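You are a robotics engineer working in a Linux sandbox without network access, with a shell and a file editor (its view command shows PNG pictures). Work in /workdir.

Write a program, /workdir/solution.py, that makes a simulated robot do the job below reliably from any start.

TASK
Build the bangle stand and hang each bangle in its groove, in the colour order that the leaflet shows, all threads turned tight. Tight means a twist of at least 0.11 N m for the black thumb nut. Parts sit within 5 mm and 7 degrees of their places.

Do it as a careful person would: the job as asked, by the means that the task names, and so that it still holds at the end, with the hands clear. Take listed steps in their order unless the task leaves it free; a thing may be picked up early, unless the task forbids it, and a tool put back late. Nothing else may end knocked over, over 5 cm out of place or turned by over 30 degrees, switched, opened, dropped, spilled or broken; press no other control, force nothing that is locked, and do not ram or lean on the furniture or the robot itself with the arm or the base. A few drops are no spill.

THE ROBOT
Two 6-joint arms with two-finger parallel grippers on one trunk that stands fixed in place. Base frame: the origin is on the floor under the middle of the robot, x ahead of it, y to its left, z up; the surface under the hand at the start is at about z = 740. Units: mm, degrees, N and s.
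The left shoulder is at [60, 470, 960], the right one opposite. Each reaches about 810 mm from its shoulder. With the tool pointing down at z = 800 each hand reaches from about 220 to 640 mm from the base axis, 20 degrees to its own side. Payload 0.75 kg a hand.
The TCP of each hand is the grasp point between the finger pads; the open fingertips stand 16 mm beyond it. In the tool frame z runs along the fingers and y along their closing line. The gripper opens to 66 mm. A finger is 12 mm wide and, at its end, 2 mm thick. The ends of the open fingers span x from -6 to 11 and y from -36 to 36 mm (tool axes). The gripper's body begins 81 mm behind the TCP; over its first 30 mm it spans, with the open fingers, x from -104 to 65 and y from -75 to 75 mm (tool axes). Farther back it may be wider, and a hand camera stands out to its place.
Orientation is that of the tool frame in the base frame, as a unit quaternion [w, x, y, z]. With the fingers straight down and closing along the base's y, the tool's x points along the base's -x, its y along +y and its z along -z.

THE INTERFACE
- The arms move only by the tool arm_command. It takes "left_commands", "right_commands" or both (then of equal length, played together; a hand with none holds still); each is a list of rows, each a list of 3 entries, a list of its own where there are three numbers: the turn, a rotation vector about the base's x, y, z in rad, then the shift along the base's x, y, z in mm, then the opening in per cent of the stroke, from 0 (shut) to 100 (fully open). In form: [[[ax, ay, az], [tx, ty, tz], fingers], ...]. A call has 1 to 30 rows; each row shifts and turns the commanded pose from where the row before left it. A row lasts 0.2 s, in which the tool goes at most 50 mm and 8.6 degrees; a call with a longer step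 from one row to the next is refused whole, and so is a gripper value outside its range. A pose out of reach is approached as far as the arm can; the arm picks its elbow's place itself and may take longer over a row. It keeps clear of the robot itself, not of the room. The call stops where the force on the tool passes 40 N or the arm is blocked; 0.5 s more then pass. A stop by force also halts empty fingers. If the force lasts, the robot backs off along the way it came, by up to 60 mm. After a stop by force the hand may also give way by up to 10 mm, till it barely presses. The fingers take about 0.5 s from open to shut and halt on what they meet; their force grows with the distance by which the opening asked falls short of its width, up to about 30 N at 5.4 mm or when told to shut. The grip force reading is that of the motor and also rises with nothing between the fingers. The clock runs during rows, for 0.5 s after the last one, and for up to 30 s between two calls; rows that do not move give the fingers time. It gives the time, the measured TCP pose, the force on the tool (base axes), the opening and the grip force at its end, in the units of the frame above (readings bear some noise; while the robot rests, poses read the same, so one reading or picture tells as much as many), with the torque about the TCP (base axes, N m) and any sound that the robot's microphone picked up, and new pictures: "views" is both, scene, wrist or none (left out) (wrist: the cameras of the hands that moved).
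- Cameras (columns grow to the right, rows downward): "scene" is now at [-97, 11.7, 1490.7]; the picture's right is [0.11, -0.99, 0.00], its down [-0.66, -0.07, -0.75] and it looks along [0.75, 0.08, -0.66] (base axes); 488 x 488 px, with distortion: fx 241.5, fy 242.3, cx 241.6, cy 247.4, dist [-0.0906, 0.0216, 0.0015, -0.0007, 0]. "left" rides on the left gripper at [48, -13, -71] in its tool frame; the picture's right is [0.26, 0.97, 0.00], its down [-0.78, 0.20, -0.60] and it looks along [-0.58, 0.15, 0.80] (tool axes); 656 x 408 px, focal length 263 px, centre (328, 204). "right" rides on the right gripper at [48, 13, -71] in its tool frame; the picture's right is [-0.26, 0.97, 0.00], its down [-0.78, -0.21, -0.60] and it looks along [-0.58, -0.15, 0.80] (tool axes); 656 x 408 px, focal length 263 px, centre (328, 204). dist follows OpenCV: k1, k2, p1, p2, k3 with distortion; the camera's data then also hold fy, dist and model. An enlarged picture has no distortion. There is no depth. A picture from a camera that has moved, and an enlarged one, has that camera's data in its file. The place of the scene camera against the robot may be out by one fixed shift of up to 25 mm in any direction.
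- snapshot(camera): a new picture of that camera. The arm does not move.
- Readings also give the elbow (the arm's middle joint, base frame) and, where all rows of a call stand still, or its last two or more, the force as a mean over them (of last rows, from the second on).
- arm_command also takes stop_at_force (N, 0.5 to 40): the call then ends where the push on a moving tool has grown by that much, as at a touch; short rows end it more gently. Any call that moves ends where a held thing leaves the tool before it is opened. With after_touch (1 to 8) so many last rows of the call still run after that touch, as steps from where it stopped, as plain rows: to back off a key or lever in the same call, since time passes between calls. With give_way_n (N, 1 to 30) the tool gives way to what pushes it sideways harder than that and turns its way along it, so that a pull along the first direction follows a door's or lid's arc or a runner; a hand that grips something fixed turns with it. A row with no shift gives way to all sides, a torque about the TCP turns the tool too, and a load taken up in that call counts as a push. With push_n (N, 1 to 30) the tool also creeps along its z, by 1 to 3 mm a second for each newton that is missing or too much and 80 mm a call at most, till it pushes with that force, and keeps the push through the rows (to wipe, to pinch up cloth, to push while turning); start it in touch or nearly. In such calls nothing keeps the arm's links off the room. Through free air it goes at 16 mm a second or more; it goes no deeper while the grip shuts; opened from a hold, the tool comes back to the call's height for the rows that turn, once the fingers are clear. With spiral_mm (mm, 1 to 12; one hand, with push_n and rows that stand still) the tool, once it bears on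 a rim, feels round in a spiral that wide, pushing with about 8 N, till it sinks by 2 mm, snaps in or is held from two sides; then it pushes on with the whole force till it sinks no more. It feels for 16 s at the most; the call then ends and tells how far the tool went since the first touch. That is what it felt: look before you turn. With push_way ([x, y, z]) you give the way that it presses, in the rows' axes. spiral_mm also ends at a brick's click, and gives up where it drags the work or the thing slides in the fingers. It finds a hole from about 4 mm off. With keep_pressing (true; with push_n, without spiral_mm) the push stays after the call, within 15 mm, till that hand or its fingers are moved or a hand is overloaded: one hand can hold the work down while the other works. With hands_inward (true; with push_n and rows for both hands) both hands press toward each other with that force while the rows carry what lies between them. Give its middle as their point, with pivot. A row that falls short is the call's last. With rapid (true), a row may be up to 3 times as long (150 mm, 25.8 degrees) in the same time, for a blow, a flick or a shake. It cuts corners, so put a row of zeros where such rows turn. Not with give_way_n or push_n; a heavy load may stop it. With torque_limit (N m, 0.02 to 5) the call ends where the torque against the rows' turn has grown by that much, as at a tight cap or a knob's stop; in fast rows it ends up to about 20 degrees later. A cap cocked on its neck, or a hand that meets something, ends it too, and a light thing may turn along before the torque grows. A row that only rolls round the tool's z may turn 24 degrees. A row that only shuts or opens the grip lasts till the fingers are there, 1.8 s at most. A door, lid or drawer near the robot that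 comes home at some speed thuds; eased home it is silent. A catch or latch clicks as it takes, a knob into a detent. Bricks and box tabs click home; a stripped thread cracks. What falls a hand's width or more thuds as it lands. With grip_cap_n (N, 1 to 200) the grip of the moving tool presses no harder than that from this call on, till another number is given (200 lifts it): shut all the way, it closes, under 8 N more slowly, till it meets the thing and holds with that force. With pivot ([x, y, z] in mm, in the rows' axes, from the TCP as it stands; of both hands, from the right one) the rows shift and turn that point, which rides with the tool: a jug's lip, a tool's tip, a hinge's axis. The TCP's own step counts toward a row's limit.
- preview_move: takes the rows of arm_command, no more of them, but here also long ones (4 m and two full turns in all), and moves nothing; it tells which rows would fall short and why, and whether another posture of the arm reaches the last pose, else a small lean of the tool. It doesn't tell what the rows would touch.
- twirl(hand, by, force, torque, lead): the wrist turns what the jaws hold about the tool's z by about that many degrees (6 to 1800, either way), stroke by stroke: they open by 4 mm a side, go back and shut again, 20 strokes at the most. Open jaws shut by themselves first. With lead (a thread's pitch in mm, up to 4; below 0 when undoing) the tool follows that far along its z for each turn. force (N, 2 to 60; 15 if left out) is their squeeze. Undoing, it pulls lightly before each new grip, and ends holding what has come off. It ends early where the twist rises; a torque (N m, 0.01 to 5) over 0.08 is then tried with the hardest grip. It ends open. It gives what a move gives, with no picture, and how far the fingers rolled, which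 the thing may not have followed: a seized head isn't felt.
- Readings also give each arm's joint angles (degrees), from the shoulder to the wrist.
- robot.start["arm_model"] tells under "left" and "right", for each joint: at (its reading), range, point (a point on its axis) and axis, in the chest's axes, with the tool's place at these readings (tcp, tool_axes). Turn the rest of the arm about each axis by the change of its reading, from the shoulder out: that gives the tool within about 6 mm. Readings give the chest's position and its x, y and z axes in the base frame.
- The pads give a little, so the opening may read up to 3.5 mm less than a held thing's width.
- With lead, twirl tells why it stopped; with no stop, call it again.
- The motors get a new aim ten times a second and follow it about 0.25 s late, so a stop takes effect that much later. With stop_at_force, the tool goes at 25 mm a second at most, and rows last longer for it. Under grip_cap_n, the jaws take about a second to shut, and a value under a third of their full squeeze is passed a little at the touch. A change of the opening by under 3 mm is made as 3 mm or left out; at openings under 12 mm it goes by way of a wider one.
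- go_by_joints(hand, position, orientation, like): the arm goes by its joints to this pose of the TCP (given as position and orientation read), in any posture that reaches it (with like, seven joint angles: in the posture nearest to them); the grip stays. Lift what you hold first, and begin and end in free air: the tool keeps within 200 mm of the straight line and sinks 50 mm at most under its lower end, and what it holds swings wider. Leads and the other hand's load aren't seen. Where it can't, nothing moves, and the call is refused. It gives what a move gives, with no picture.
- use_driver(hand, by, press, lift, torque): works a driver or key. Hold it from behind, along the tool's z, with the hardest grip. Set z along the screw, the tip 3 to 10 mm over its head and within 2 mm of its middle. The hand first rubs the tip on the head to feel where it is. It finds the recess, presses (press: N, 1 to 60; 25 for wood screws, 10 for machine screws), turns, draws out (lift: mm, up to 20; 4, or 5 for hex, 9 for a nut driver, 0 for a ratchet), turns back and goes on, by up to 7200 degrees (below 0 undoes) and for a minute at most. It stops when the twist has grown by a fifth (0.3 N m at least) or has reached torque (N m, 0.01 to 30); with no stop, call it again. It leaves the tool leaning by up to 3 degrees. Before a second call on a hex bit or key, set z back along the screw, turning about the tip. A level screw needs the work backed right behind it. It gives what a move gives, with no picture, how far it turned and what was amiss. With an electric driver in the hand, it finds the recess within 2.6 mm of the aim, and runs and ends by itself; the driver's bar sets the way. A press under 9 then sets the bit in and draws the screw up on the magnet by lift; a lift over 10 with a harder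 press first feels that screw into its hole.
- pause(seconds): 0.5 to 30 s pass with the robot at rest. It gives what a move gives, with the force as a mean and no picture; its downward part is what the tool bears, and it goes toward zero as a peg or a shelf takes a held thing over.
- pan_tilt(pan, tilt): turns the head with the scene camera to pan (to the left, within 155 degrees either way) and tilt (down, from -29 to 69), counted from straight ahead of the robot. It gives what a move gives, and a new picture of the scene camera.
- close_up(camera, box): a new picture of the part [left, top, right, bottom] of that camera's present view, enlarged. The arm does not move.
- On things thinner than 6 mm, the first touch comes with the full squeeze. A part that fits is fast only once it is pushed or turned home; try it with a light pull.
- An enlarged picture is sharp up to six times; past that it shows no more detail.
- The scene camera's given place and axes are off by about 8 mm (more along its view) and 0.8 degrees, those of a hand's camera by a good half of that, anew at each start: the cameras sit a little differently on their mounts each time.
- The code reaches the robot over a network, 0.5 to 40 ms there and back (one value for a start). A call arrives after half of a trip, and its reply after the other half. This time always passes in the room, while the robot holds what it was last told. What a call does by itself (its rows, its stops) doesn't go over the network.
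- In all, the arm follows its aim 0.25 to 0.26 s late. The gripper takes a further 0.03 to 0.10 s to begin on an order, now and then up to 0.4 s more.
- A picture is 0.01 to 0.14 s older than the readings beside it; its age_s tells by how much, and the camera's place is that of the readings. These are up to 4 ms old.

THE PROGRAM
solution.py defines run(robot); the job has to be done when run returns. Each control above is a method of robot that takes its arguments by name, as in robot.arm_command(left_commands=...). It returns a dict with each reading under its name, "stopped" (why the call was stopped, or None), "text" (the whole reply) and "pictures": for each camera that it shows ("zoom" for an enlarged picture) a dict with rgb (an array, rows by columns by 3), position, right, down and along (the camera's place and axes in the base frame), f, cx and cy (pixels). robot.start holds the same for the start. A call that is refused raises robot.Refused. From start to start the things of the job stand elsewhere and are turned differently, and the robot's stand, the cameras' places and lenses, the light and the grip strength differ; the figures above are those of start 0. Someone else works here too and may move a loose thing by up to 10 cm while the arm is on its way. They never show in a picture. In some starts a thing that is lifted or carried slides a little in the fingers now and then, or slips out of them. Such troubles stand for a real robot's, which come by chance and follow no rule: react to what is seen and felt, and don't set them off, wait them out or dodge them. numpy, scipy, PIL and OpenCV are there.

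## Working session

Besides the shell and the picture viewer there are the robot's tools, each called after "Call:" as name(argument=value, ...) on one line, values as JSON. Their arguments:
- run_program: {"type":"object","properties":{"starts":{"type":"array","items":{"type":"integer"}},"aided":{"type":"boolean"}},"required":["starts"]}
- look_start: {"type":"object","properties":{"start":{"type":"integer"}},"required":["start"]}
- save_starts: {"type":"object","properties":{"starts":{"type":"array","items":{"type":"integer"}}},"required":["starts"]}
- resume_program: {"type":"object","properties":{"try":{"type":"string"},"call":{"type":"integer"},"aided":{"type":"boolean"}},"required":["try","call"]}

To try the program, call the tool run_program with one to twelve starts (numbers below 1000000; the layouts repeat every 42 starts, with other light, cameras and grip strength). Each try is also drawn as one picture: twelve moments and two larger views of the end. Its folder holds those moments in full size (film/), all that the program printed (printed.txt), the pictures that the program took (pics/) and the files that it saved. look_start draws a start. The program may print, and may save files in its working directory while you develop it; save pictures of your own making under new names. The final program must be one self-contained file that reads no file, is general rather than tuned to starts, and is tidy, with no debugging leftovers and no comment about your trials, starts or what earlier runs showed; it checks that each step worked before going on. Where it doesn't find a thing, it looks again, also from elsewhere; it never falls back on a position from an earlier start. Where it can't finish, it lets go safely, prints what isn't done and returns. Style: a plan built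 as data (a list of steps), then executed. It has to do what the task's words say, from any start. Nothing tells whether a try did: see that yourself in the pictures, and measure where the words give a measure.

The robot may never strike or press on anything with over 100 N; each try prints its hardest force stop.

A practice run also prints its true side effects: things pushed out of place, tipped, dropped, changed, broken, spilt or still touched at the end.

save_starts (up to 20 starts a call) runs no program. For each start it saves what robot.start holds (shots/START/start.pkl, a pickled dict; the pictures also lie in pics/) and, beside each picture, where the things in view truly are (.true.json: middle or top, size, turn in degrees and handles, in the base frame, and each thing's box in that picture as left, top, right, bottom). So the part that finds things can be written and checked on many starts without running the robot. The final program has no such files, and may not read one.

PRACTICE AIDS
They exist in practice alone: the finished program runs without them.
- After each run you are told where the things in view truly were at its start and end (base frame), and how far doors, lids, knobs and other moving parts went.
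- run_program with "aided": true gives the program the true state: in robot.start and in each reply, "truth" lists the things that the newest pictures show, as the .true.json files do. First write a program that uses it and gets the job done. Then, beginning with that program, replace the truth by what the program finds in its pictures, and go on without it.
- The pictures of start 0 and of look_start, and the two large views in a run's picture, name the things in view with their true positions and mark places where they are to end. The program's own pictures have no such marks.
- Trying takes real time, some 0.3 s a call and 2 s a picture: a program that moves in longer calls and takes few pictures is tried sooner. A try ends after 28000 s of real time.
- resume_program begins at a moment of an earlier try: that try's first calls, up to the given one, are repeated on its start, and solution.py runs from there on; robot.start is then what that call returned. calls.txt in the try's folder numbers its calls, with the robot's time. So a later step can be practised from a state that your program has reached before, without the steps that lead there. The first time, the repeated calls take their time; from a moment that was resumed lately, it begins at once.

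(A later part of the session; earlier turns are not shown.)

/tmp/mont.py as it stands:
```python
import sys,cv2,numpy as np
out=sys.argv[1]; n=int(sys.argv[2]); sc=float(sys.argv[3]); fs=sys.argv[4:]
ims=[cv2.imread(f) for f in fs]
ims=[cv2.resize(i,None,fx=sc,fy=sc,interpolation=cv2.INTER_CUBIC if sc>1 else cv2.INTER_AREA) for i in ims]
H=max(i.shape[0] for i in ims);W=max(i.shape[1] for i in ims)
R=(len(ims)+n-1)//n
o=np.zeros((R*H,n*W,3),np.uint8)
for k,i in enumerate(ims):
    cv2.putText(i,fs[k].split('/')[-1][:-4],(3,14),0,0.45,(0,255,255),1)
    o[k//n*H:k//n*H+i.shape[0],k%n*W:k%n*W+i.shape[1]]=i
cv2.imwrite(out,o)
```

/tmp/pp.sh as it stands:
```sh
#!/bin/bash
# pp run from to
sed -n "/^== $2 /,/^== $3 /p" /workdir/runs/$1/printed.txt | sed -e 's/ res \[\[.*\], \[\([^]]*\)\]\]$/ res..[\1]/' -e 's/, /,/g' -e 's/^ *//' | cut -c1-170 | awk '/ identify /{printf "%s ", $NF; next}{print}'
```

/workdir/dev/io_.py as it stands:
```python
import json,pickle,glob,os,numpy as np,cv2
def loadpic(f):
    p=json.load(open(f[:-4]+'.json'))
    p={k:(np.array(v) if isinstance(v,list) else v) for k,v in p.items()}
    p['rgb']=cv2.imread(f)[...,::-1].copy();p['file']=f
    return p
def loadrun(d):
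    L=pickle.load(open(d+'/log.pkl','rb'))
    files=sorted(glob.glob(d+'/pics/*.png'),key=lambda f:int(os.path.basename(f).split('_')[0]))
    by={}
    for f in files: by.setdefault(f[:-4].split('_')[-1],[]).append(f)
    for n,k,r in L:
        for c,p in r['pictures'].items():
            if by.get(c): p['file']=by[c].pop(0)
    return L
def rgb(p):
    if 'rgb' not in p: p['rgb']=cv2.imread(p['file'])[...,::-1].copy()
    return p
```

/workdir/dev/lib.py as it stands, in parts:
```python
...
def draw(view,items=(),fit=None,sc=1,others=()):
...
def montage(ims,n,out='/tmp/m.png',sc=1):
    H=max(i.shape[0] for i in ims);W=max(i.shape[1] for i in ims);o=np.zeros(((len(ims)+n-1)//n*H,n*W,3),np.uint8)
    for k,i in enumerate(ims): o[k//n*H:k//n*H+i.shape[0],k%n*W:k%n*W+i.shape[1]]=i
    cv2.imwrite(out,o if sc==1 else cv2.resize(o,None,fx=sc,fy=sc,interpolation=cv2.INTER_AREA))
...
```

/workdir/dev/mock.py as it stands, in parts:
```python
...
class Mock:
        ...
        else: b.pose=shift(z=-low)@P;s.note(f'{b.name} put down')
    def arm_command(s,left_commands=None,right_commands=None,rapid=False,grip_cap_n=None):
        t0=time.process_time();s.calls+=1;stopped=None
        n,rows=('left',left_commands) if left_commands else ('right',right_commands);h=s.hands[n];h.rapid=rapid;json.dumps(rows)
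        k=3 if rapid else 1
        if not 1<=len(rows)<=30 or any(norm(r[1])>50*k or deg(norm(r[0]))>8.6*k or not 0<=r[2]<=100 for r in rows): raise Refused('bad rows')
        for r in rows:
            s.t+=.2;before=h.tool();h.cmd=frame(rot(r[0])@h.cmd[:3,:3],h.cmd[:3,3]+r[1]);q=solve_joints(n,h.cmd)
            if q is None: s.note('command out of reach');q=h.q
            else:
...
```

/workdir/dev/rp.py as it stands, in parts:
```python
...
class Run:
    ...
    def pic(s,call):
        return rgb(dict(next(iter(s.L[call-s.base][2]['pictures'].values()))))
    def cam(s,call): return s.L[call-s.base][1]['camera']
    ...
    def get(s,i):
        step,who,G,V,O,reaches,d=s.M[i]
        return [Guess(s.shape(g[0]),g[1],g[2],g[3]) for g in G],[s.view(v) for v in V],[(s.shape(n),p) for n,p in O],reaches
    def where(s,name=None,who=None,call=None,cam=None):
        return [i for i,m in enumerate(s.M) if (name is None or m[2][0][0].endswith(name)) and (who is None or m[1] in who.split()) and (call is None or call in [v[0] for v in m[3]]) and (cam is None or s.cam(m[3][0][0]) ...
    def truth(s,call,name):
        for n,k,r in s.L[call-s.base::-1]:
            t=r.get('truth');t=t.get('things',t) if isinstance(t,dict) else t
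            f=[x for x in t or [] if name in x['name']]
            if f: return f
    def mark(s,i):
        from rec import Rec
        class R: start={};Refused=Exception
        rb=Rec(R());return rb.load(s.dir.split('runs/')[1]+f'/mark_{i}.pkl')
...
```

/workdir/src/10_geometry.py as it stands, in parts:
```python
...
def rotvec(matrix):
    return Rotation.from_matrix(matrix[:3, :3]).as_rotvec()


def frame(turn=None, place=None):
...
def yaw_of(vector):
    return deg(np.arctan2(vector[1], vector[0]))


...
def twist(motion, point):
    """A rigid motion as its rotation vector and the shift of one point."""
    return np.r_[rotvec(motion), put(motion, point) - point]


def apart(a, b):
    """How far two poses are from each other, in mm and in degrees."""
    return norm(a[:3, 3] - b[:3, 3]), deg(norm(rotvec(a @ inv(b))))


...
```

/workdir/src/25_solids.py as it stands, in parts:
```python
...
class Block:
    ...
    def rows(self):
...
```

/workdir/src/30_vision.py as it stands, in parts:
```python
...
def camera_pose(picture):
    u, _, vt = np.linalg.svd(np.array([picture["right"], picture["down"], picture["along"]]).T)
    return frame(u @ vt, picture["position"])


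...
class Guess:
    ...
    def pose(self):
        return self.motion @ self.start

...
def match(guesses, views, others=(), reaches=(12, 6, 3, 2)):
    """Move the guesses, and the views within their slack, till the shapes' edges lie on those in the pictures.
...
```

```bash
cd /workdir/dev; python - <<'E'
from rp import *
R=Run('030_start168')
for c in (179,196,201,205,209,216,223,227,233,237,251,268,284,370):
    n,k,r=R.L[c];t=R.truth(c,'middling post')[0];f=R.truth(c,'foot')[0];print(c,n,t['centre'],t['yaw'],t['tilt'],f['centre'],f['yaw'],r.get('left_contact_force'),r.get('left_position'))
b=R.mark(7);print(b.foot.pose[:3,3],yaw_of(b.foot.pose[:3,0]))
E
cd ../runs/030_start168; python /tmp/mont.py /tmp/m.jpg 1 1 o0196_middling_post.jpg o0201_middling_post.jpg o0227_middling_post.jpg
```

```text
179 close_up [556.0, 423.0, 826.0] -102.0 0 [351.0, 44.0, 752.0] -18.0 None None
196 close_up [357.0, 58.0, 856.0] -108.0 1 [351.0, 44.0, 752.0] -18.0 None None
201 close_up [356.0, 58.0, 842.0] -108.0 0 [351.0, 44.0, 752.0] -18.0 None None
205 arm_command [358.0, 59.0, 840.0] -108.0 1 [351.0, 44.0, 752.0] -18.0 [0.0, 0.0, 0.0] [364.4, 68.1, 874.7]
209 arm_command [361.0, 57.0, 840.0] -107.0 1 [351.0, 44.0, 752.0] -18.0 [0.1, 1.1, 7.9] [366.6, 66.8, 874.4]
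216 close_up [356.0, 60.0, 842.0] -108.0 1 [351.0, 44.0, 752.0] -18.0 None None
223 arm_command [361.0, 57.0, 840.0] -109.0 2 [351.0, 44.0, 752.0] -18.0 [-1.6, 2.1, 8.3] [366.6, 66.6, 874.2]
227 close_up [359.0, 58.0, 840.0] -108.0 1 [351.0, 44.0, 752.0] -18.0 None None
233 arm_command [360.0, 58.0, 840.0] -108.0 1 [351.0, 44.0, 752.0] -18.0 [0.9, -1.6, 3.5] [366.1, 67.8, 874.3]
237 arm_command [361.0, 57.0, 840.0] -109.0 1 [351.0, 44.0, 752.0] -18.0 [-1.9, 1.9, 10.3] [366.8, 67.2, 874.5]
251 arm_command [361.0, 55.0, 840.0] -107.0 2 [351.0, 44.0, 752.0] -18.0 [-2.4, 0.9, 16.1] [367.7, 64.5, 874.0]
268 arm_command [359.0, 55.0, 840.0] -108.0 3 [351.0, 44.0, 752.0] -18.0 [-2.4, 1.6, 15.4] [365.7, 63.7, 873.1]
284 arm_command [360.0, 58.0, 840.0] -107.0 2 [351.0, 44.0, 752.0] -18.0 [-1.7, 2.6, 15.0] [365.8, 67.2, 872.5]
370 close_up [360.0, 56.0, 840.0] -108.0 1 [351.0, 44.0, 752.0] -18.0 None None
[353.89  56.26 763.98] 71.34433246404858
```

View /tmp/m.jpg

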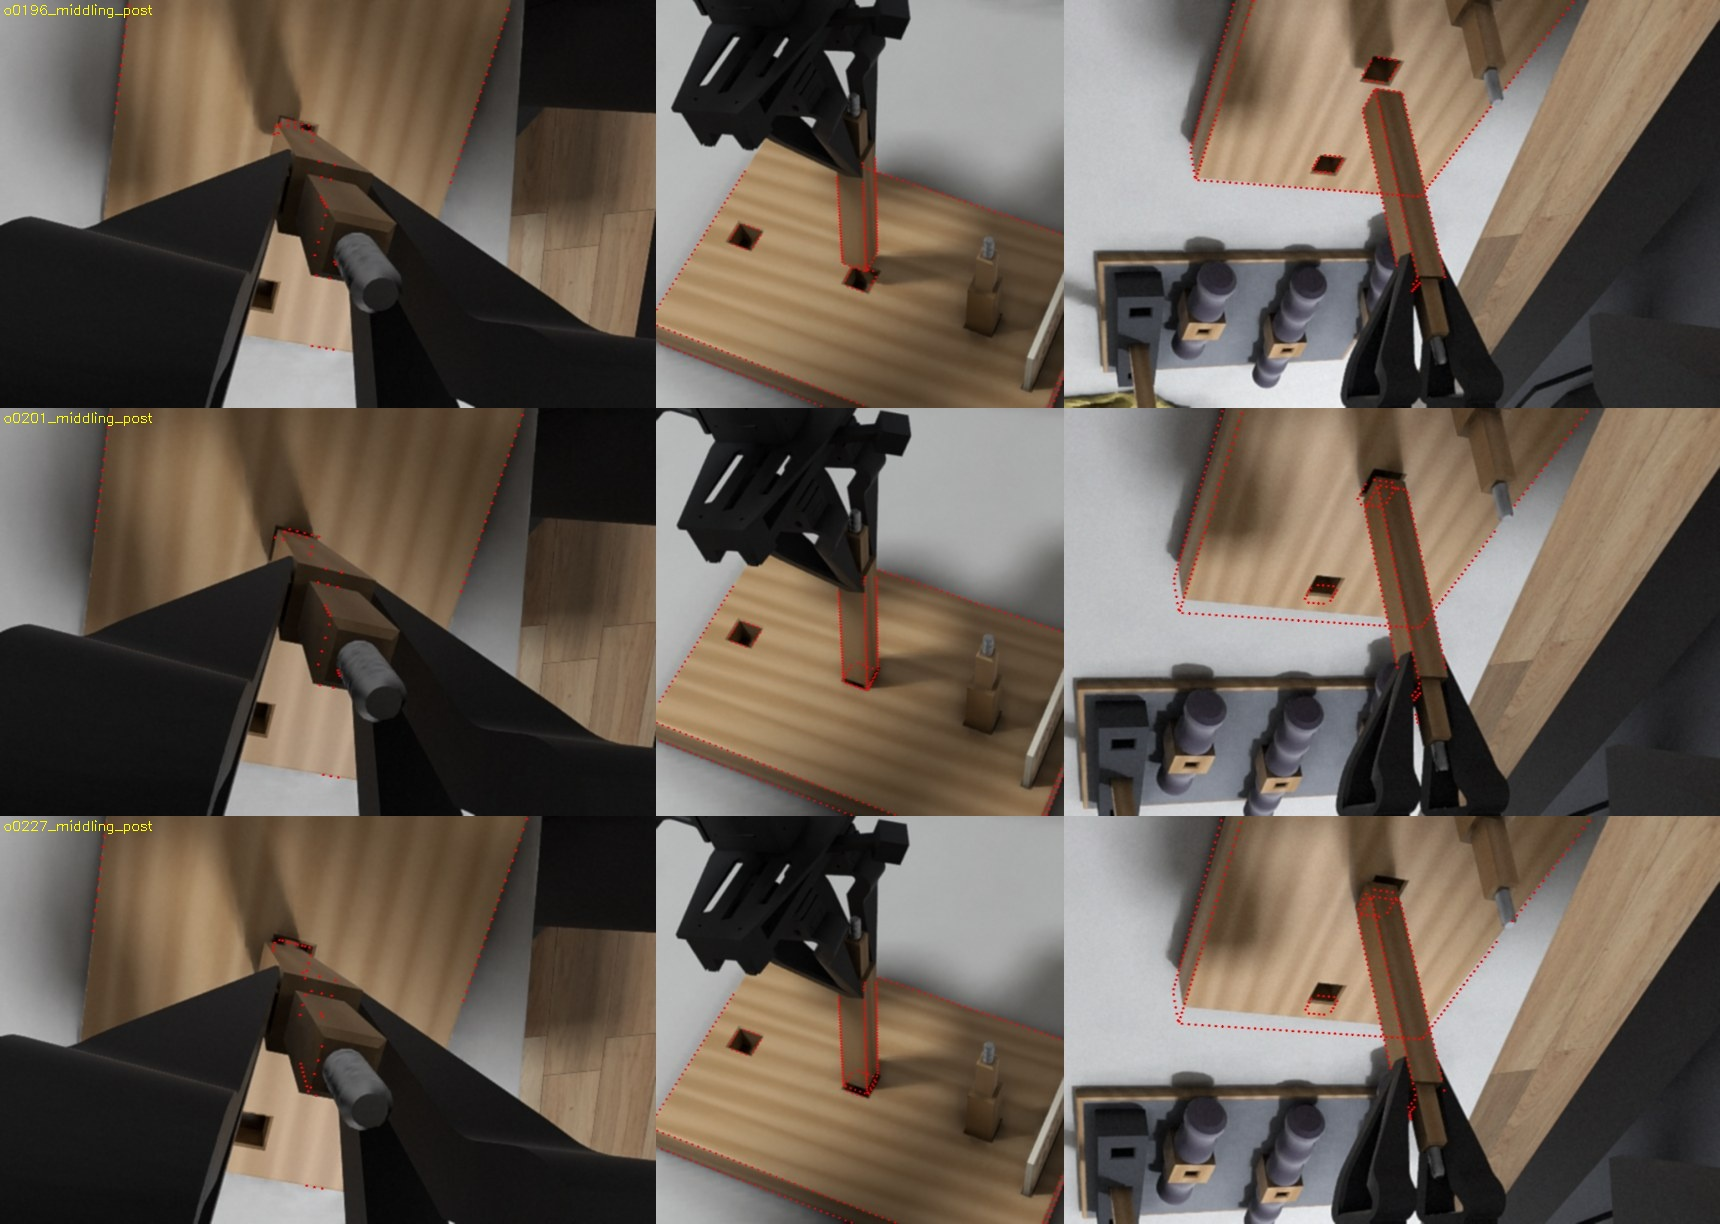

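```bash
cd /workdir; /tmp/pp.sh 030_start168 6 8 | grep -E "sight |travel|measure|foot" | cut -c1-150; cd dev; python - <<'E'
from rp import *
R=Run('030_start168');last=None
for c in range(100,230):
    n,k,r=R.L[c]
    if 'right_position' in r:
        v=(r['right_position'],r['right_joint angles'])
        if 'right_commands' in k: last=v;lc=c;continue
        if v!=last: print(c,lc,np.subtract(v[0],last[0]),np.subtract(v[1],last[1]));last=v
E
```

```text
102 travel left [299.7,345.6,1036.3] tilt 44 q [1,-29,133,49,68,-88] off [-2.1,-1.1,1.2]
104 sight left True 0.94 262 chg [1.5,0.4] res..[0.7,0.1]
105 travel right [528.9,-262.7,845.0] tilt 0 q [24,38,74,-1,68,101] off [-1.3,1.1,1.7]
118 travel right [323.5,-43.9,834.0] tilt 0 q [58,35,81,-2,63,74] off [0.5,-0.8,1.6]
122 measure [(0.81,220),(0.97,242)] chg [1.8,0.6] at [0.5,-1.5,31.7] [-0.5,0.4,-0.2] drift [1.6,0.6,1.8] par [0.4,0.1]
127 measure [(0.81,223),(0.93,224)] chg [0.6,0.3] at [-0.6,-0.9,11.3] [-0.6,0.4,-0.1] drift [1.8,0.8,1.9] par [0.1,0.0]
137 measure [(0.79,138),(0.94,219)] chg [0.4,0.3] at [0.2,0.9,1.0] [0.0,-0.0,-0.1] drift [1.1,0.8,1.8] par [0.0,0.0]
142 measure [(0.89,301),(0.96,280)] chg [1.3,0.2] at [0.1,0.9,1.0] [-0.0,0.2,-0.1] drift [1.8,0.8,1.9] par [0.1,0.0]
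143 travel right [445.1,-196.2,1036.3] tilt 44 q [18,17,82,43,82,-97] off [-0.6,1.1,0.2]
144 foot [354.2,56.5] 71.3 0.98 vs expected [0.9,0.0]
145 sight right True 0.95 217 chg [1.0,0.1] res..[0.7,0.1]
146 travel left [530.3,281.1,849.8] tilt 20 q [29,42,68,-15,78,-67] off [-0.8,-0.3,2.7]
154 travel left [335.7,1.8,841.4] tilt 20 q [53,40,75,23,55,115] off [3.2,0.0,0.3]
158 measure [(0.88,130),(0.96,405)] chg [2.0,0.3] at [0.8,-3.8,36.4] [-0.3,0.1,0.3] drift [0.9,0.7,3.3] par [0.5,0.0]
163 measure [(0.69,103),(0.96,357)] chg [1.0,0.2] at [0.5,-0.2,20.4] [-0.1,0.4,-0.3] drift [1.1,0.8,3.3] par [0.3,0.0]
174 measure [(0.67,57),(0.96,254)] chg [2.1,1.1] at [-1.6,2.4,1.3] [1.0,0.4,-0.2] drift [0.9,0.8,2.1] par [0.3,0.0]
179 measure [(0.82,231),(0.95,271)] chg [3.5,0.9] at [-1.4,2.1,-2.4] [0.8,0.3,-0.1] drift [0.9,0.7,2.5] par [0.1,0.0]Traceback (most recent call last):
  File "<stdin>", line 8, in <module>
NameError: name 'lc' is not defined. Did you mean: 'c'?
```

```bash
cd /workdir/dev; python - <<'E'
from rp import *
for run in ('030_start168','030_start135'):
  R=Run(run)
  for h in ('right','left'):
    last=None;lc=0
    for c in range(100,330):
        n,k,r=R.L[c]
        if h+'_position' in r:
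            v=(r[h+'_position'],r[h+'_joint angles'])
            if h+'_commands' in k or last is None: last=v;lc=c;continue
            if np.abs(np.subtract(v[0],last[0])).max()>.25: print(run,h,c,lc,np.subtract(v[0],last[0]),np.subtract(v[1],last[1]));last=v
R=Run('030_start168')
for c in range(143,202):
    n,k,r=R.L[c]
    if n!='arm_command' and k['camera']=='right':
        p=next(iter(r['pictures'].values()));print(c,np.array(p['position']),np.array(p['along']),list(r)[:3])
for i in R.where(call=158)+R.where(call=196)+R.where(call=179):
    m=R.M[i];print([ (twist(d,m[2][0][3])*[57.3,57.3,57.3,1,1,1]) for d in m[6]][-1])
E
```

```text
030_start168 right 146 143 [ 0.3 -0.4  0.9] [-0.1 -0.1  0.   0.   0.   0.   0. ]
030_start168 right 148 143 [0.1 0.  0.3] [ 0.   0.   0.  -0.1  0.   0.  -0.1]
030_start168 right 150 143 [-0.1  0.1  0.6] [0. 0. 0. 0. 0. 0. 0.]
030_start168 right 152 143 [0.1 0.  0.5] [0.  0.  0.  0.  0.  0.1 0. ]
030_start168 right 154 143 [ 0.  -0.2  0.7] [-0.1 -0.1  0.   0.   0.   0.   0. ]
030_start168 right 160 143 [ 0.  -0.1  0.4] [ 0.  -0.1  0.  -0.1  0.   0.   0. ]
030_start168 right 165 143 [ 0.2 -0.1  0.3] [0. 0. 0. 0. 0. 0. 0.]
030_start168 right 168 143 [ 0.  -0.1  0.3] [0.  0.  0.  0.  0.1 0.  0. ]
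030_start168 right 175 143 [ 0.  -0.1  0.3] [ 0.  -0.1  0.   0.   0.   0.   0. ]
030_start168 right 180 143 [ 0.1 -0.1  0.8] [0. 0. 0. 0. 0. 0. 0.]
030_start168 right 185 143 [ 0.  -0.1  0.3] [ 0.  -0.1  0.   0.   0.   0.  -0.1]
030_start168 right 190 143 [0.  0.  0.3] [-0.1  0.   0.   0.   0.   0.   0. ]
030_start168 right 192 143 [ 0.  -0.1  0.3] [0. 0. 0. 0. 0. 0. 0.]
030_start168 right 206 143 [-0.1  0.   0.3] [ 0.  -0.1  0.   0.   0.   0.   0. ]
030_start168 right 219 143 [0.  0.  0.3] [0. 0. 0. 0. 0. 0. 0.]
030_start168 right 243 143 [-0.1 -0.2  0.3] [ 0.  -0.1  0.   0.   0.   0.   0. ]
030_start168 right 266 143 [ 0.  -0.1  0.3] [0. 0. 0. 0. 0. 0. 0.]
030_start168 right 296 143 [ 0.1 -0.1  0.3] [ 0.   0.   0.   0.   0.   0.  -0.1]
030_start168 left 105 102 [-1.   0.2 -0.4] [ 0.  -0.1  0.   0.2  0.   0.1  0. ]
030_start168 left 109 102 [-0.2  0.  -0.3] [-0.1  0.   0.   0.1  0.   0.   0. ]
030_start168 left 114 102 [-0.3  0.  -0.3] [ 0.  -0.1  0.   0.1  0.   0.   0. ]
030_start168 left 123 102 [-0.3  0.2 -0.2] [ 0.   0.   0.   0.1  0.1  0.  -0.1]
030_start135 right 116 114 [0.7 0.3 1.8] [ 0.  -0.2  0.  -0.1  0.   0.1  0.1]
030_start135 right 160 157 [-0.4 -0.1 -0.3] [ 0.   0.   0.   0.1 -0.1  0.   0.1]
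030_start135 right 164 157 [-0.2 -0.4 -0.2] [0.1 0.  0.  0.  0.  0.  0. ]
030_start135 right 170 157 [-0.3 -0.1 -0.2] [ 0.  -0.1  0.   0.1  0.   0.   0. ]
030_start135 right 178 157 [-0.3  0.   0. ] [0.1 0.  0.  0.  0.  0.  0. ]
030_start135 right 195 157 [-0.3 -0.1  0.1] [ 0.  -0.1  0.   0.1  0.   0.   0.1]
030_start135 right 208 157 [-0.2  0.   0.3] [0.1 0.  0.  0.  0.  0.  0. ]
030_start135 right 238 157 [-0.3 -0.1  0. ] [ 0.  -0.1  0.   0.1 -0.1 -0.1  0. ]
030_start135 right 258 157 [-0.4 -0.2 -0.1] [0.1 0.  0.  0.  0.  0.1 0.1]
030_start135 left 119 116 [-0.2  0.2 -1. ] [-0.1  0.   0.   0.2  0.  -0.1 -0.3]
030_start135 left 122 116 [ 0.   0.  -0.3] [0. 0. 0. 0. 0. 0. 0.]
030_start135 left 125 116 [-0.1  0.2 -0.3] [0.  0.1 0.  0.1 0.  0.  0. ]
030_start135 left 128 116 [-0.1  0.1 -0.5] [0.  0.  0.  0.1 0.  0.  0. ]
030_start135 left 138 116 [ 0.   0.2 -0.3] [ 0.   0.   0.   0.   0.1 -0.1 -0.1]
030_start135 left 145 116 [ 0.   0.1 -0.3] [-0.1  0.   0.   0.   0.   0.   0. ]
030_start135 left 153 116 [-0.1  0.1 -0.4] [0. 0. 0. 0. 0. 0. 0.]
145 [ 455.7 -288.9 1052.4] [-0.14  0.97 -0.19] ['stopped', 'text', '3.17 times; it has an f, cx and cy of its own']
158 [ 455.9 -289.5 1054.8] [-0.13  0.97 -0.19] ['stopped', 'text', '3.32 times; it has an f, cx and cy of its own']
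163 [ 455.9 -289.6 1055.1] [-0.13  0.97 -0.19] ['stopped', 'text', '3.75 times; it has an f, cx and cy of its own']
174 [ 456.2 -289.6 1055.9] [-0.13  0.97 -0.19] ['stopped', 'text', '4.33 times; it has an f, cx and cy of its own']
179 [ 456.2 -289.7 1056.2] [-0.13  0.97 -0.19] ['stopped', 'text', '4.34 times; it has an f, cx and cy of its own']
196 [ 456.1 -290.  1057.4] [-0.13  0.97 -0.19] ['stopped', 'text', '2.88 times; it has an f, cx and cy of its own']
201 [ 456.1 -290.1 1057.5] [-0.13  0.97 -0.19] ['stopped', 'text', '3.09 times; it has an f, cx and cy of its own']
[-0.22  0.14  0.08 -2.03 -0.65 -2.48]
[-0.62  0.15  0.22 -2.99 -1.14 -4.42]
[-0.31 -0.39 -0.04 -1.9  -0.49 -1.55]
```

```bash
cd /workdir/dev; python - <<'E'
from rp import *
np.set_printoptions(precision=4)
R=Run('030_start135');out={'left':[],'right':[]};last=None
for c in range(0,480):
    n,k,r=R.L[c]
    if 'left_position' in r: last=r;lc=c;moved='left' if 'left_commands' in k else 'right'
    if n in('close_up','snapshot') and k['camera']!='scene' and last:
        h=k['camera'];p=next(iter(r['pictures'].values()))
        w,x,y,z=last[h+'_orientation'];T=frame(Rotation.from_quat([x,y,z,w]).as_matrix(),last[h+'_position'])
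        m=inv(T)@camera_pose(p);out[h].append(np.r_[m[:3,3],deg(rotvec(m)),h==moved,c-lc])
print(p['along'],p['position'],p.get('age_s'),list(r),list(p))
for h,o in out.items():
    o=np.array(o)
    for mv in (0,1):
        a=o[o[:,6]==mv];print(h,mv,len(a),a[:,:6].mean(0),a[:,:6].std(0),np.abs(a[:,:3]-np.median(o[:,:3],0)).max(0))
ts=[(c,r['t']) for c,(n,k,r) in enumerate(R.L) if 't' in r];print([(c,t,len(next(iter(R.L[c][1].values())))) for c,t in ts if 426<c<445])
E
```

```text
[ 0.8228  0.5389 -0.1808] [ 138.3 -206.7 1052.8] 0.116 ['stopped', 'text', 't', 'left_position', 'left_orientation', 'left_contact_force', 'left_moment', 'left_width', 'left_gripper_force', 'left_joint angles', 'left_elbow', 'right_position', 'right_orientation', 'right_contact_force', 'right_moment', 'right_width', 'right_gripper_force', 'right_joint angles', 'right_elbow', "left joints allow a turn about the tool's z of", 'chest position', 'chest axes', 'head pan, tilt', 'truth', 'pictures'] ['position', 'right', 'down', 'along', 'f', 'cx', 'cy', 'age_s', 'file']
left 0 4 [ 48.8376 -12.3231 -71.3138 -31.1056 -24.1104  72.5016] [0.0927 0.0443 0.0754 0.0109 0.0139 0.0463] [0.837  0.1068 0.5674]
left 1 47 [ 48.1074 -12.5584 -70.8082 -31.1247 -24.0505  72.5781] [0.5647 0.8184 0.3324 0.1274 0.1065 0.0558] [1.3178 1.5648 0.7801]
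right 0 31 [ 47.7236  11.8145 -70.398  -25.512  -33.4556 100.8577] [0.0745 0.0799 0.114  0.049  0.0611 0.066 ] [0.1819 0.2297 0.339 ]
right 1 21 [ 47.776   12.2472 -70.6345 -25.6135 -33.4228 100.955 ] [0.9543 0.5998 0.2342 0.0775 0.0975 0.0629] [1.7825 2.1528 0.5509]
[(428, 344.4, 3), (429, 345.1, 1), (433, 346.3, 1), (434, 347.0, 1), (435, 347.7, 1), (436, 348.5, 1), (437, 349.3, 1), (438, 350.0, 1), (439, 350.7, 1), (440, 351.6, 2), (441, 352.3, 1), (442, 353.1, 1)]
```

```bash
cd /workdir; /tmp/pp.sh 030_start130 13 14 | head -42 | cut -c1-150;  /tmp/pp.sh 030_start130 11 12 | head -5;  /tmp/pp.sh 030_start134 12 13 | head -12
```

```text
== 13 put the top nut in its place (call 431,sim 358,real 680,cpu 34)
432 travel left [348.4,331.5,1036.3] tilt 44 q [0,-18,124,50,70,-87] off [0.5,-3.8,4.0]
434 sight left True 1.0 171 chg [0.2,0.1] res..[0.1,0.1]
435 travel right [568.4,-135.1,810.1] tilt 19 q [37,48,65,-12,50,-151] off [2.9,0.2,3.1]
0.9 Trying to put the top nut in its place: the nut is no longer where it was
437 travel left [290.0,440.0,1060.0] tilt 0 q [6,-24,115,3,91,10] off [-0.2,-0.4,-1.6]
438 travel right [290.0,-430.0,1060.0] tilt 0 q [12,-27,117,1,89,10] off [-0.7,1.7,-3.7]
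1.43 441 find nut [589.4,-131.9,755.1] ([588.2,-132.2,757.1],[-0.0,-0.0,1.0])
442 travel left [348.4,331.5,1036.3] tilt 44 q [0,-18,125,50,70,-88] off [0.3,-0.3,-2.1]
444 sight left True 1.0 203 chg [0.0,0.0] res..[0.1,0.0]
445 travel right [566.2,-133.0,809.8] tilt 20 q [38,48,65,-15,51,-141] off [1.1,-2.1,1.8]
0.97 446 sight_part [-0.7,-0.3,0.3] 2.8 0.56 25
448 settle [0.8,0.5,1.8] -> [0.2,0.3,0.3] 0.7 n 1 
452 settle [-2.7,-0.6,-1.8] -> [0.4,-0.4,1.0] 0.5 n 3 
453 grip 20.5
456 travel right [377.9,-18.8,887.1] tilt 20 q [63,39,67,-19,70,-102] off [-1.3,-2.2,-2.5]
460 measure [(0.89,32),(0.71,10),(0.8,111)] chg [0.5,0.2] at [-1.9,-0.9,29.6] [1.3,0.7,0.0] drift [0.6,0.3,1.2] par [0.2,0.6]
463 settle [0.7,-1.3,0.4] -> [0.5,-0.2,-0.1] 0.5 n 2 
466 measure [(0.89,25),(0.7,14),(0.75,100)] chg [0.6,0.1] at [-0.5,-1.1,15.3] [0.6,-0.5,-0.0] drift [0.7,0.2,1.1] par [0.1,0.2]
472 settle [0.8,-0.7,1.8] -> [-0.5,-0.7,-3.2] 1.1 n 6 NO
476 settle [-0.5,-0.7,3.3] -> [0.7,0.2,1.4] 1.1 n 4 NO
481 measure [(0.9,21),(0.78,14),(0.82,102)] chg [0.9,0.4] at [-0.4,0.4,8.7] [0.2,-0.6,0.0] drift [0.4,0.2,0.9] par [0.1,0.2]
486 measure [(0.74,19),(0.82,14),(0.8,96)] chg [0.4,0.0] at [-1.5,-0.4,8.8] [0.4,-1.3,-0.0] drift [0.5,0.2,0.8] par [0.1,0.2]
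491 measure [(0.84,17),(0.67,12),(0.82,121)] chg [0.4,0.4] at [0.8,0.6,8.5] [-0.3,1.1,0.0] drift [0.9,0.3,1.0] par [0.0,0.3]
496 measure [(0.83,83),(0.83,15),(0.85,182)] chg [2.5,0.9] at [-1.2,-0.2,8.1] [-0.6,-0.1,0.0] drift [1.1,0.2,1.3] par [0.0,0.3]
497 travel right [493.5,-209.9,1036.3] tilt 44 q [16,23,74,45,84,-97] off [0.0,1.0,-1.5]
499 sight right True 0.88 111 chg [0.1,0.0] res..[0.3,0.1]
500 travel left [375.6,-9.6,908.4] tilt 16 q [56,34,69,3,62,4] off [-1.3,-1.2,6.2]
501 sight_part [1.0,-1.0,-0.9] 0.5 0.91 59
503 settle [-0.6,1.5,-1.0] -> [-0.5,-0.6,-1.0] 0.5 n 1 
505 grip 20.5
508 travel left [435.3,132.8,988.4] tilt 15 q [46,21,76,-5,73,43] off [-3.4,-13.6,3.6]
512 measure [(0.8,58),(0.74,120),(0.21,123)] chg [2.1,1.2] at [-26.9,-6.4,32.6] [-0.2,-2.5,-0.0] drift [1.9,0.6,0.8] par [0.1,3.4]
514 travel left [433.8,147.7,989.8] tilt 13 q [44,22,74,-8,80,82] off [0.4,-1.5,2.5]
515 foot [438.4,57.3] 88.6 0.82 vs expected [37.9,16.9]
518 measure [(0.79,78),(0.65,97),(0.06,35)] chg [0.6,2.2] at [-26.4,-4.7,32.6] [0.5,-0.3,-0.0] drift [2.6,0.8,0.6] par [0.1,2.2]
520 travel left [429.3,172.9,989.5] tilt 11 q [42,19,78,-8,81,98] off [2.3,4.2,3.3]
523 foot [471.5,96.6] 110.3 0.81 vs expected [51.4,21.7]
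526 measure [(0.4,48),(0.4,71),(0.1,54)] chg [2.4,0.5] at [-27.8,-0.6,32.7] [2.0,0.3,0.0] drift [1.2,0.7,0.9] par [0.3,0.9]
Trying to put the top nut in its place: the left arm was stopped: stopped in row 1 (left hand): the force on the tool passed its limit at 40 N (the re
531 foot [480.5,107.6] 116.8 0.22 vs expected [14.2,6.5]
533 travel left [413.1,200.9,989.8] tilt 9 q [32,16,80,12,85,-118] off [-0.6,-0.7,9.3]
== 11 put the middle roll in its place (call 316,sim 266,real 501,cpu 26)
318 travel left [575.7,509.9,807.0] tilt 27 q [-14,38,87,37,51,-45] off [2.6,0.5,3.9]
1.39 319 sight_part [-5.1,-2.1,2.4] 73.4 0.8 142
Trying to put the middle roll in its place: the long roll lies otherwise than it seemed
320 travel left [587.4,503.7,808.2] tilt 35 q [-15,37,92,50,44,-56] off [-1.3,-2.9,0.1]
== 12 put the top roll in its place (call 400,sim 332,real 628,cpu 31)
402 travel left [472.9,456.2,821.1] tilt 1 q [7,28,97,-2,57,72] off [0.7,-1.6,4.1]
0.0 Trying to put the top roll in its place: the short roll is no longer where it was
404 travel left [290.0,440.0,1060.0] tilt 0 q [15,-19,110,-2,91,9] off [-0.0,-0.4,-1.1]
405 travel right [290.0,-430.0,1060.0] tilt 0 q [6,-23,114,-2,92,4] off [1.1,-1.2,-1.2]
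1.74 408 find short roll [472.6,453.4,763.1] ([407.9,382.8,763.8],[-0.0,0.0,1.0])
409 travel right [422.7,-166.0,1036.3] tilt 44 q [21,15,85,42,81,-95] off [-1.0,0.3,-0.2]
411 sight right True 0.9 113 chg [0.1,0.0] res..[0.2,0.1]
412 travel left [408.1,385.9,821.8] tilt 1 q [18,21,111,-2,50,86] off [1.3,0.8,-0.2]
1.78 413 sight_part [-1.7,1.4,0.3] 0.9 0.93 133
416 grip 30.9
419 travel left [363.8,178.3,996.6] tilt 0 q [46,20,76,-2,87,24] off [0.1,0.9,-1.1]
```

```bash
cd /workdir/dev; python - <<'E'
from rp import *
np.set_printoptions(precision=1,suppress=True)
R=Run('030_start135');cnt=0
for c in range(150,480):
    n,k,r=R.L[c]
    if n=='arm_command' and R.L[c+1][0]=='close_up' and R.L[c+2][0]=='close_up':
        h='left' if 'left_commands' in k else 'right';rows=np.array([x[1] for x in k[h+'_commands']]);p=np.array(r[h+'_position']);j=c+1;s=''
        while R.L[j][0]!='arm_command': q=R.L[j][2];s+=f" +{q['t']-r['t']:.1f}{np.array(q[h+'_position'])-p}";j+=1
        print(c,len(rows),'last',rows[-1],s[:110]);cnt+=1
        if cnt>27: break
E
```

```text
Traceback (most recent call last):
  File "<stdin>", line 8, in <module>
KeyError: 't'
```

```bash
cd /workdir/dev; python - <<'E'
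from rp import *
R=Run('030_start135')
for c in (157,158,159,160,161,425,426,427,428):
    n,k,r=R.L[c];print(c,n,list(r)[:6],r.get('text','')[:150].replace('\n','|'))
E
cat rec.py
```

```text
157 arm_command ['stopped', 'text', 't', 'left_position', 'left_orientation', 'left_contact_force'] t: 126.1|left_position: [339.6, 314.5, 1025.0]|left_orientation: [0.272, 0.577, 0.734, -0.234]|left_contact_force: [0.1, -0.1, -0.2]|left_moment: [0.0
158 close_up ['stopped', 'text', '5.59 times; it has an f, cx and cy of its own', 'truth', 'pictures'] 5.59 times; it has an f, cx and cy of its own
159 close_up ['stopped', 'text', '3.02 times; it has an f, cx and cy of its own', 'truth', 'pictures'] 3.02 times; it has an f, cx and cy of its own
160 arm_command ['stopped', 'text', 't', 'left_position', 'left_orientation', 'left_contact_force'] t: 129.6|left_position: [570.8, 248.9, 841.1]|left_orientation: [0.34, 0.091, 0.936, -0.022]|left_contact_force: [0.0, 0.4, 1.1]|left_moment: [0.01, 0
161 close_up ['stopped', 'text', '1.47 times; it has an f, cx and cy of its own', 'truth', 'pictures'] 1.47 times; it has an f, cx and cy of its own
425 close_up ['stopped', 'text', '1.17 times; it has an f, cx and cy of its own', 'truth', 'pictures'] 1.17 times; it has an f, cx and cy of its own
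426 close_up ['stopped', 'text', '5.90 times; it has an f, cx and cy of its own', 'truth', 'pictures'] 5.90 times; it has an f, cx and cy of its own
427 close_up ['stopped', 'text', '4.75 times; it has an f, cx and cy of its own', 'truth', 'pictures'] 4.75 times; it has an f, cx and cy of its own
428 arm_command ['stopped', 'text', 't', 'left_position', 'left_orientation', 'left_contact_force'] t: 344.4|left_position: [419.4, 122.2, 979.2]|left_orientation: [0.04, 0.109, 0.993, 0.025]|left_contact_force: [-1.8, 2.3, -0.5]|left_moment: [0.0, -
import pickle,numpy as np,io
def statics():
    import lib
    out={}
    def walk(n,o,d):
        if type(o).__name__ in('Shape','Kind'):
            out[n]=o
            if type(o).__name__=='Kind': walk(n+'.shape',o.shape,d)
        elif isinstance(o,dict) and d<2:
            for k,v in o.items(): walk(f'{n}[{k}]',v,d+1)
    for n,o in vars(lib).items():
        if n.isupper(): walk(n,o,0)
    return out
class Rec:
    "logs every call"
    def __init__(s,robot):
        s._r=robot;s.log=[('start',{},s._strip(robot.start))];s.start=robot.start;s.Refused=robot.Refused;s.base=0
    def _strip(s,r):
        o={k:v for k,v in r.items() if k!='pictures'}
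        o['pictures']={c:{k:v for k,v in p.items() if k!='rgb'} for c,p in r.get('pictures',{}).items()}
        return o
    def __getattr__(s,n):
        f=getattr(s._r,n)
        def g(**k):
            r=f(**k);s.log.append((n,k,s._strip(r)));return r
        return g
    def save(s): pickle.dump(s.log,open('log.pkl','wb'))
    def calls(s): return s.base+len(s.log)-1
    def mark(s,name,obj):
        names={id(o):n for n,o in statics().items()}
        class P(pickle.Pickler):
            def persistent_id(_,o): return 'robot' if o is s else names.get(id(o))
        P(open(f'mark_{name}.pkl','wb')).dump((s.calls(),obj))
    def load(s,path):
        class U(pickle.Unpickler):
            def persistent_load(_,i): return s if i=='robot' else statics()[i]
        s.base,obj=U(open('/workdir/runs/'+path,'rb')).load();return obj
```

```bash
cd /workdir/dev; python - <<'E'
from rp import *
np.set_printoptions(precision=1,suppress=True)
R=Run('030_start135');cnt=0
def tool(r,h):
    w,x,y,z=r[h+'_orientation'];return frame(Rotation.from_quat([x,y,z,w]).as_matrix(),r[h+'_position'])
M={h:inv(tool(R.L[0][2],h))@camera_pose(R.L[0][2]['pictures'][h]) for h in SIDE}
np.set_printoptions(precision=2,suppress=True);print(M['left'][:3,3],M['right'][:3,3]);np.set_printoptions(precision=1,suppress=True)
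for c in range(150,560):
    n,k,r=R.L[c]
    if n=='arm_command':
        h='left' if 'left_commands' in k else 'right';rows=np.array([x[1] for x in k[h+'_commands']]);j=c+1
        while R.L[j][0]!='arm_command':
            if R.L[j][1]['camera']==h:
                p=next(iter(R.L[j][2]['pictures'].values()));T=camera_pose(p)@inv(M[h]);print(c,j-c,len(rows),'last',rows[-1],'moved',(T-tool(r,h))[:3,3],round(apart(T,tool(r,h))[1],2),p['age_s']);cnt+=1;break
            j+=1
        if cnt>30: break
E
```

```text
[ 47.98 -11.67 -70.67] [ 47.07  12.3  -70.53]
153 1 5 last [-0.2 -0.3  8.9] moved [ 2.2 -0.9  0. ] 0.08 0.084
157 2 20 last [-2.2 -1.9  0.9] moved [ 0.3 -0.8 -0.6] 0.29 0.107
160 1 14 last [ -0.9  -0.6 -11.1] moved [0.  0.1 0.1] 0.22 0.114
172 2 20 last [ -0.4   0.8 -10.7] moved [-0.9  1.3  0.2] 0.09 0.111
179 1 1 last [ 2.8 -2.5  8.5] moved [-0.8  1.2 -0. ] 0.11 0.103
191 1 1 last [ 2.4  4.1 -5.5] moved [-0.9  1.3  0.1] 0.15 0.113
196 1 5 last [1.  6.  6.4] moved [-1.   1.6 -0. ] 0.12 0.089
200 1 18 last [ 6.3 -0.8 -8.3] moved [-0.1 -0.4 -0.1] 0.21 0.103
208 2 21 last [ -2.3   1.5 -10.7] moved [-0.4 -0.3 -0. ] 0.27 0.103
215 1 1 last [ 0.5 -1.8  0.8] moved [ 0.2 -0.4  0.1] 0.19 0.086
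226 1 1 last [-0.9  2.4 -6.3] moved [ 0.   0.  -0.3] 0.19 0.114
241 1 1 last [-2.7  2.6 -6.7] moved [-0. -0. -0.] 0.22 0.114
246 1 5 last [-5.6  1.6  6.6] moved [-0.1 -0.4  0.1] 0.15 0.1
250 1 28 last [ -1.7   2.6 -12.6] moved [0.6 1.6 0.1] 0.21 0.099
259 2 11 last [ -0.3   0.2 -10.8] moved [ 1.5  0.8 -0.2] 0.13 0.087
264 1 3 last [-0.7  0.7 -5.8] moved [1.2 0.9 0. ] 0.16 0.088
279 1 1 last [ 3.2  0.6 -3.9] moved [1.3 0.8 0.1] 0.2 0.109
294 1 1 last [-1.3  3.  -6.1] moved [1.1 0.7 0. ] 0.11 0.111
299 1 5 last [0.8 4.7 7.6] moved [ 1.5  0.3 -0.1] 0.06 0.114
303 1 30 last [ -1.6   0.6 -10.8] moved [-0.4  1.   0.1] 0.16 0.102
311 2 21 last [ -1.    1.  -11.1] moved [ 0.3  2.  -0.4] 0.14 0.106
319 1 1 last [-1.2 -0.5 -5.3] moved [0.5 1.7 0. ] 0.15 0.113
334 1 1 last [-0.2 -0.9 -4.2] moved [0.5 1.7 0.3] 0.17 0.104
349 1 1 last [1.1 1.1 4.9] moved [ 0.6  1.6 -0.1] 0.19 0.096
363 1 1 last [-0.6  4.3 -8. ] moved [0.5 1.9 0.4] 0.19 0.102
368 1 5 last [-4.6  1.4  7.4] moved [0.7 1.8 0.2] 0.16 0.111
372 1 22 last [ -2.1   0.6 -10.6] moved [-0.7  0.8  0.1] 0.1 0.088
379 2 20 last [ -0.6   0.4 -11.1] moved [0.8 1.7 0.1] 0.16 0.105
386 1 1 last [-0.2 -1.2  0. ] moved [ 0.3  1.6 -0.1] 0.17 0.088
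397 1 1 last [ 2.2 -0.9  8.4] moved [0.5 1.8 0.1] 0.17 0.111
406 1 1 last [0.2 2.7 4.9] moved [ 0.6  1.9 -0.1] 0.21 0.11
```

```bash
cd /workdir/dev; python - <<'E'
from rp import *
R=Run('030_start130');ims=[]
for call in (436,446):
    i=R.where(call=call)[-1];G,V,O,re=R.get(i);ims.append(np.clip(V[0].image*1.6,0,255).astype(np.uint8)[...,::-1])
for call in (481,496):
    i=R.where(call=call)[-1];G,V,O,re=R.get(i);D=match(G,V,O,re)
    for v,d in list(zip(V,D))[::2]:
        v.image=v.image*1.5;ims.append(draw(v,[(G[0].shape,d@G[0].pose)],others=[(s,d@p) for s,p in O]))
montage(ims,3,'/tmp/m.jpg')
print([t['name'] for t in R.L[496][2]['truth']])
E
```

```text
['bangle stand foot', 'price sign', 'short post', 'long velvet roll', 'red bangle', 'orange bangle', 'yellow bangle', 'green bangle', 'middling post', 'long velvet roll', 'teal bangle', 'blue bangle', 'purple bangle', 'pink bangle', 'tall post', 'short velvet roll']
```

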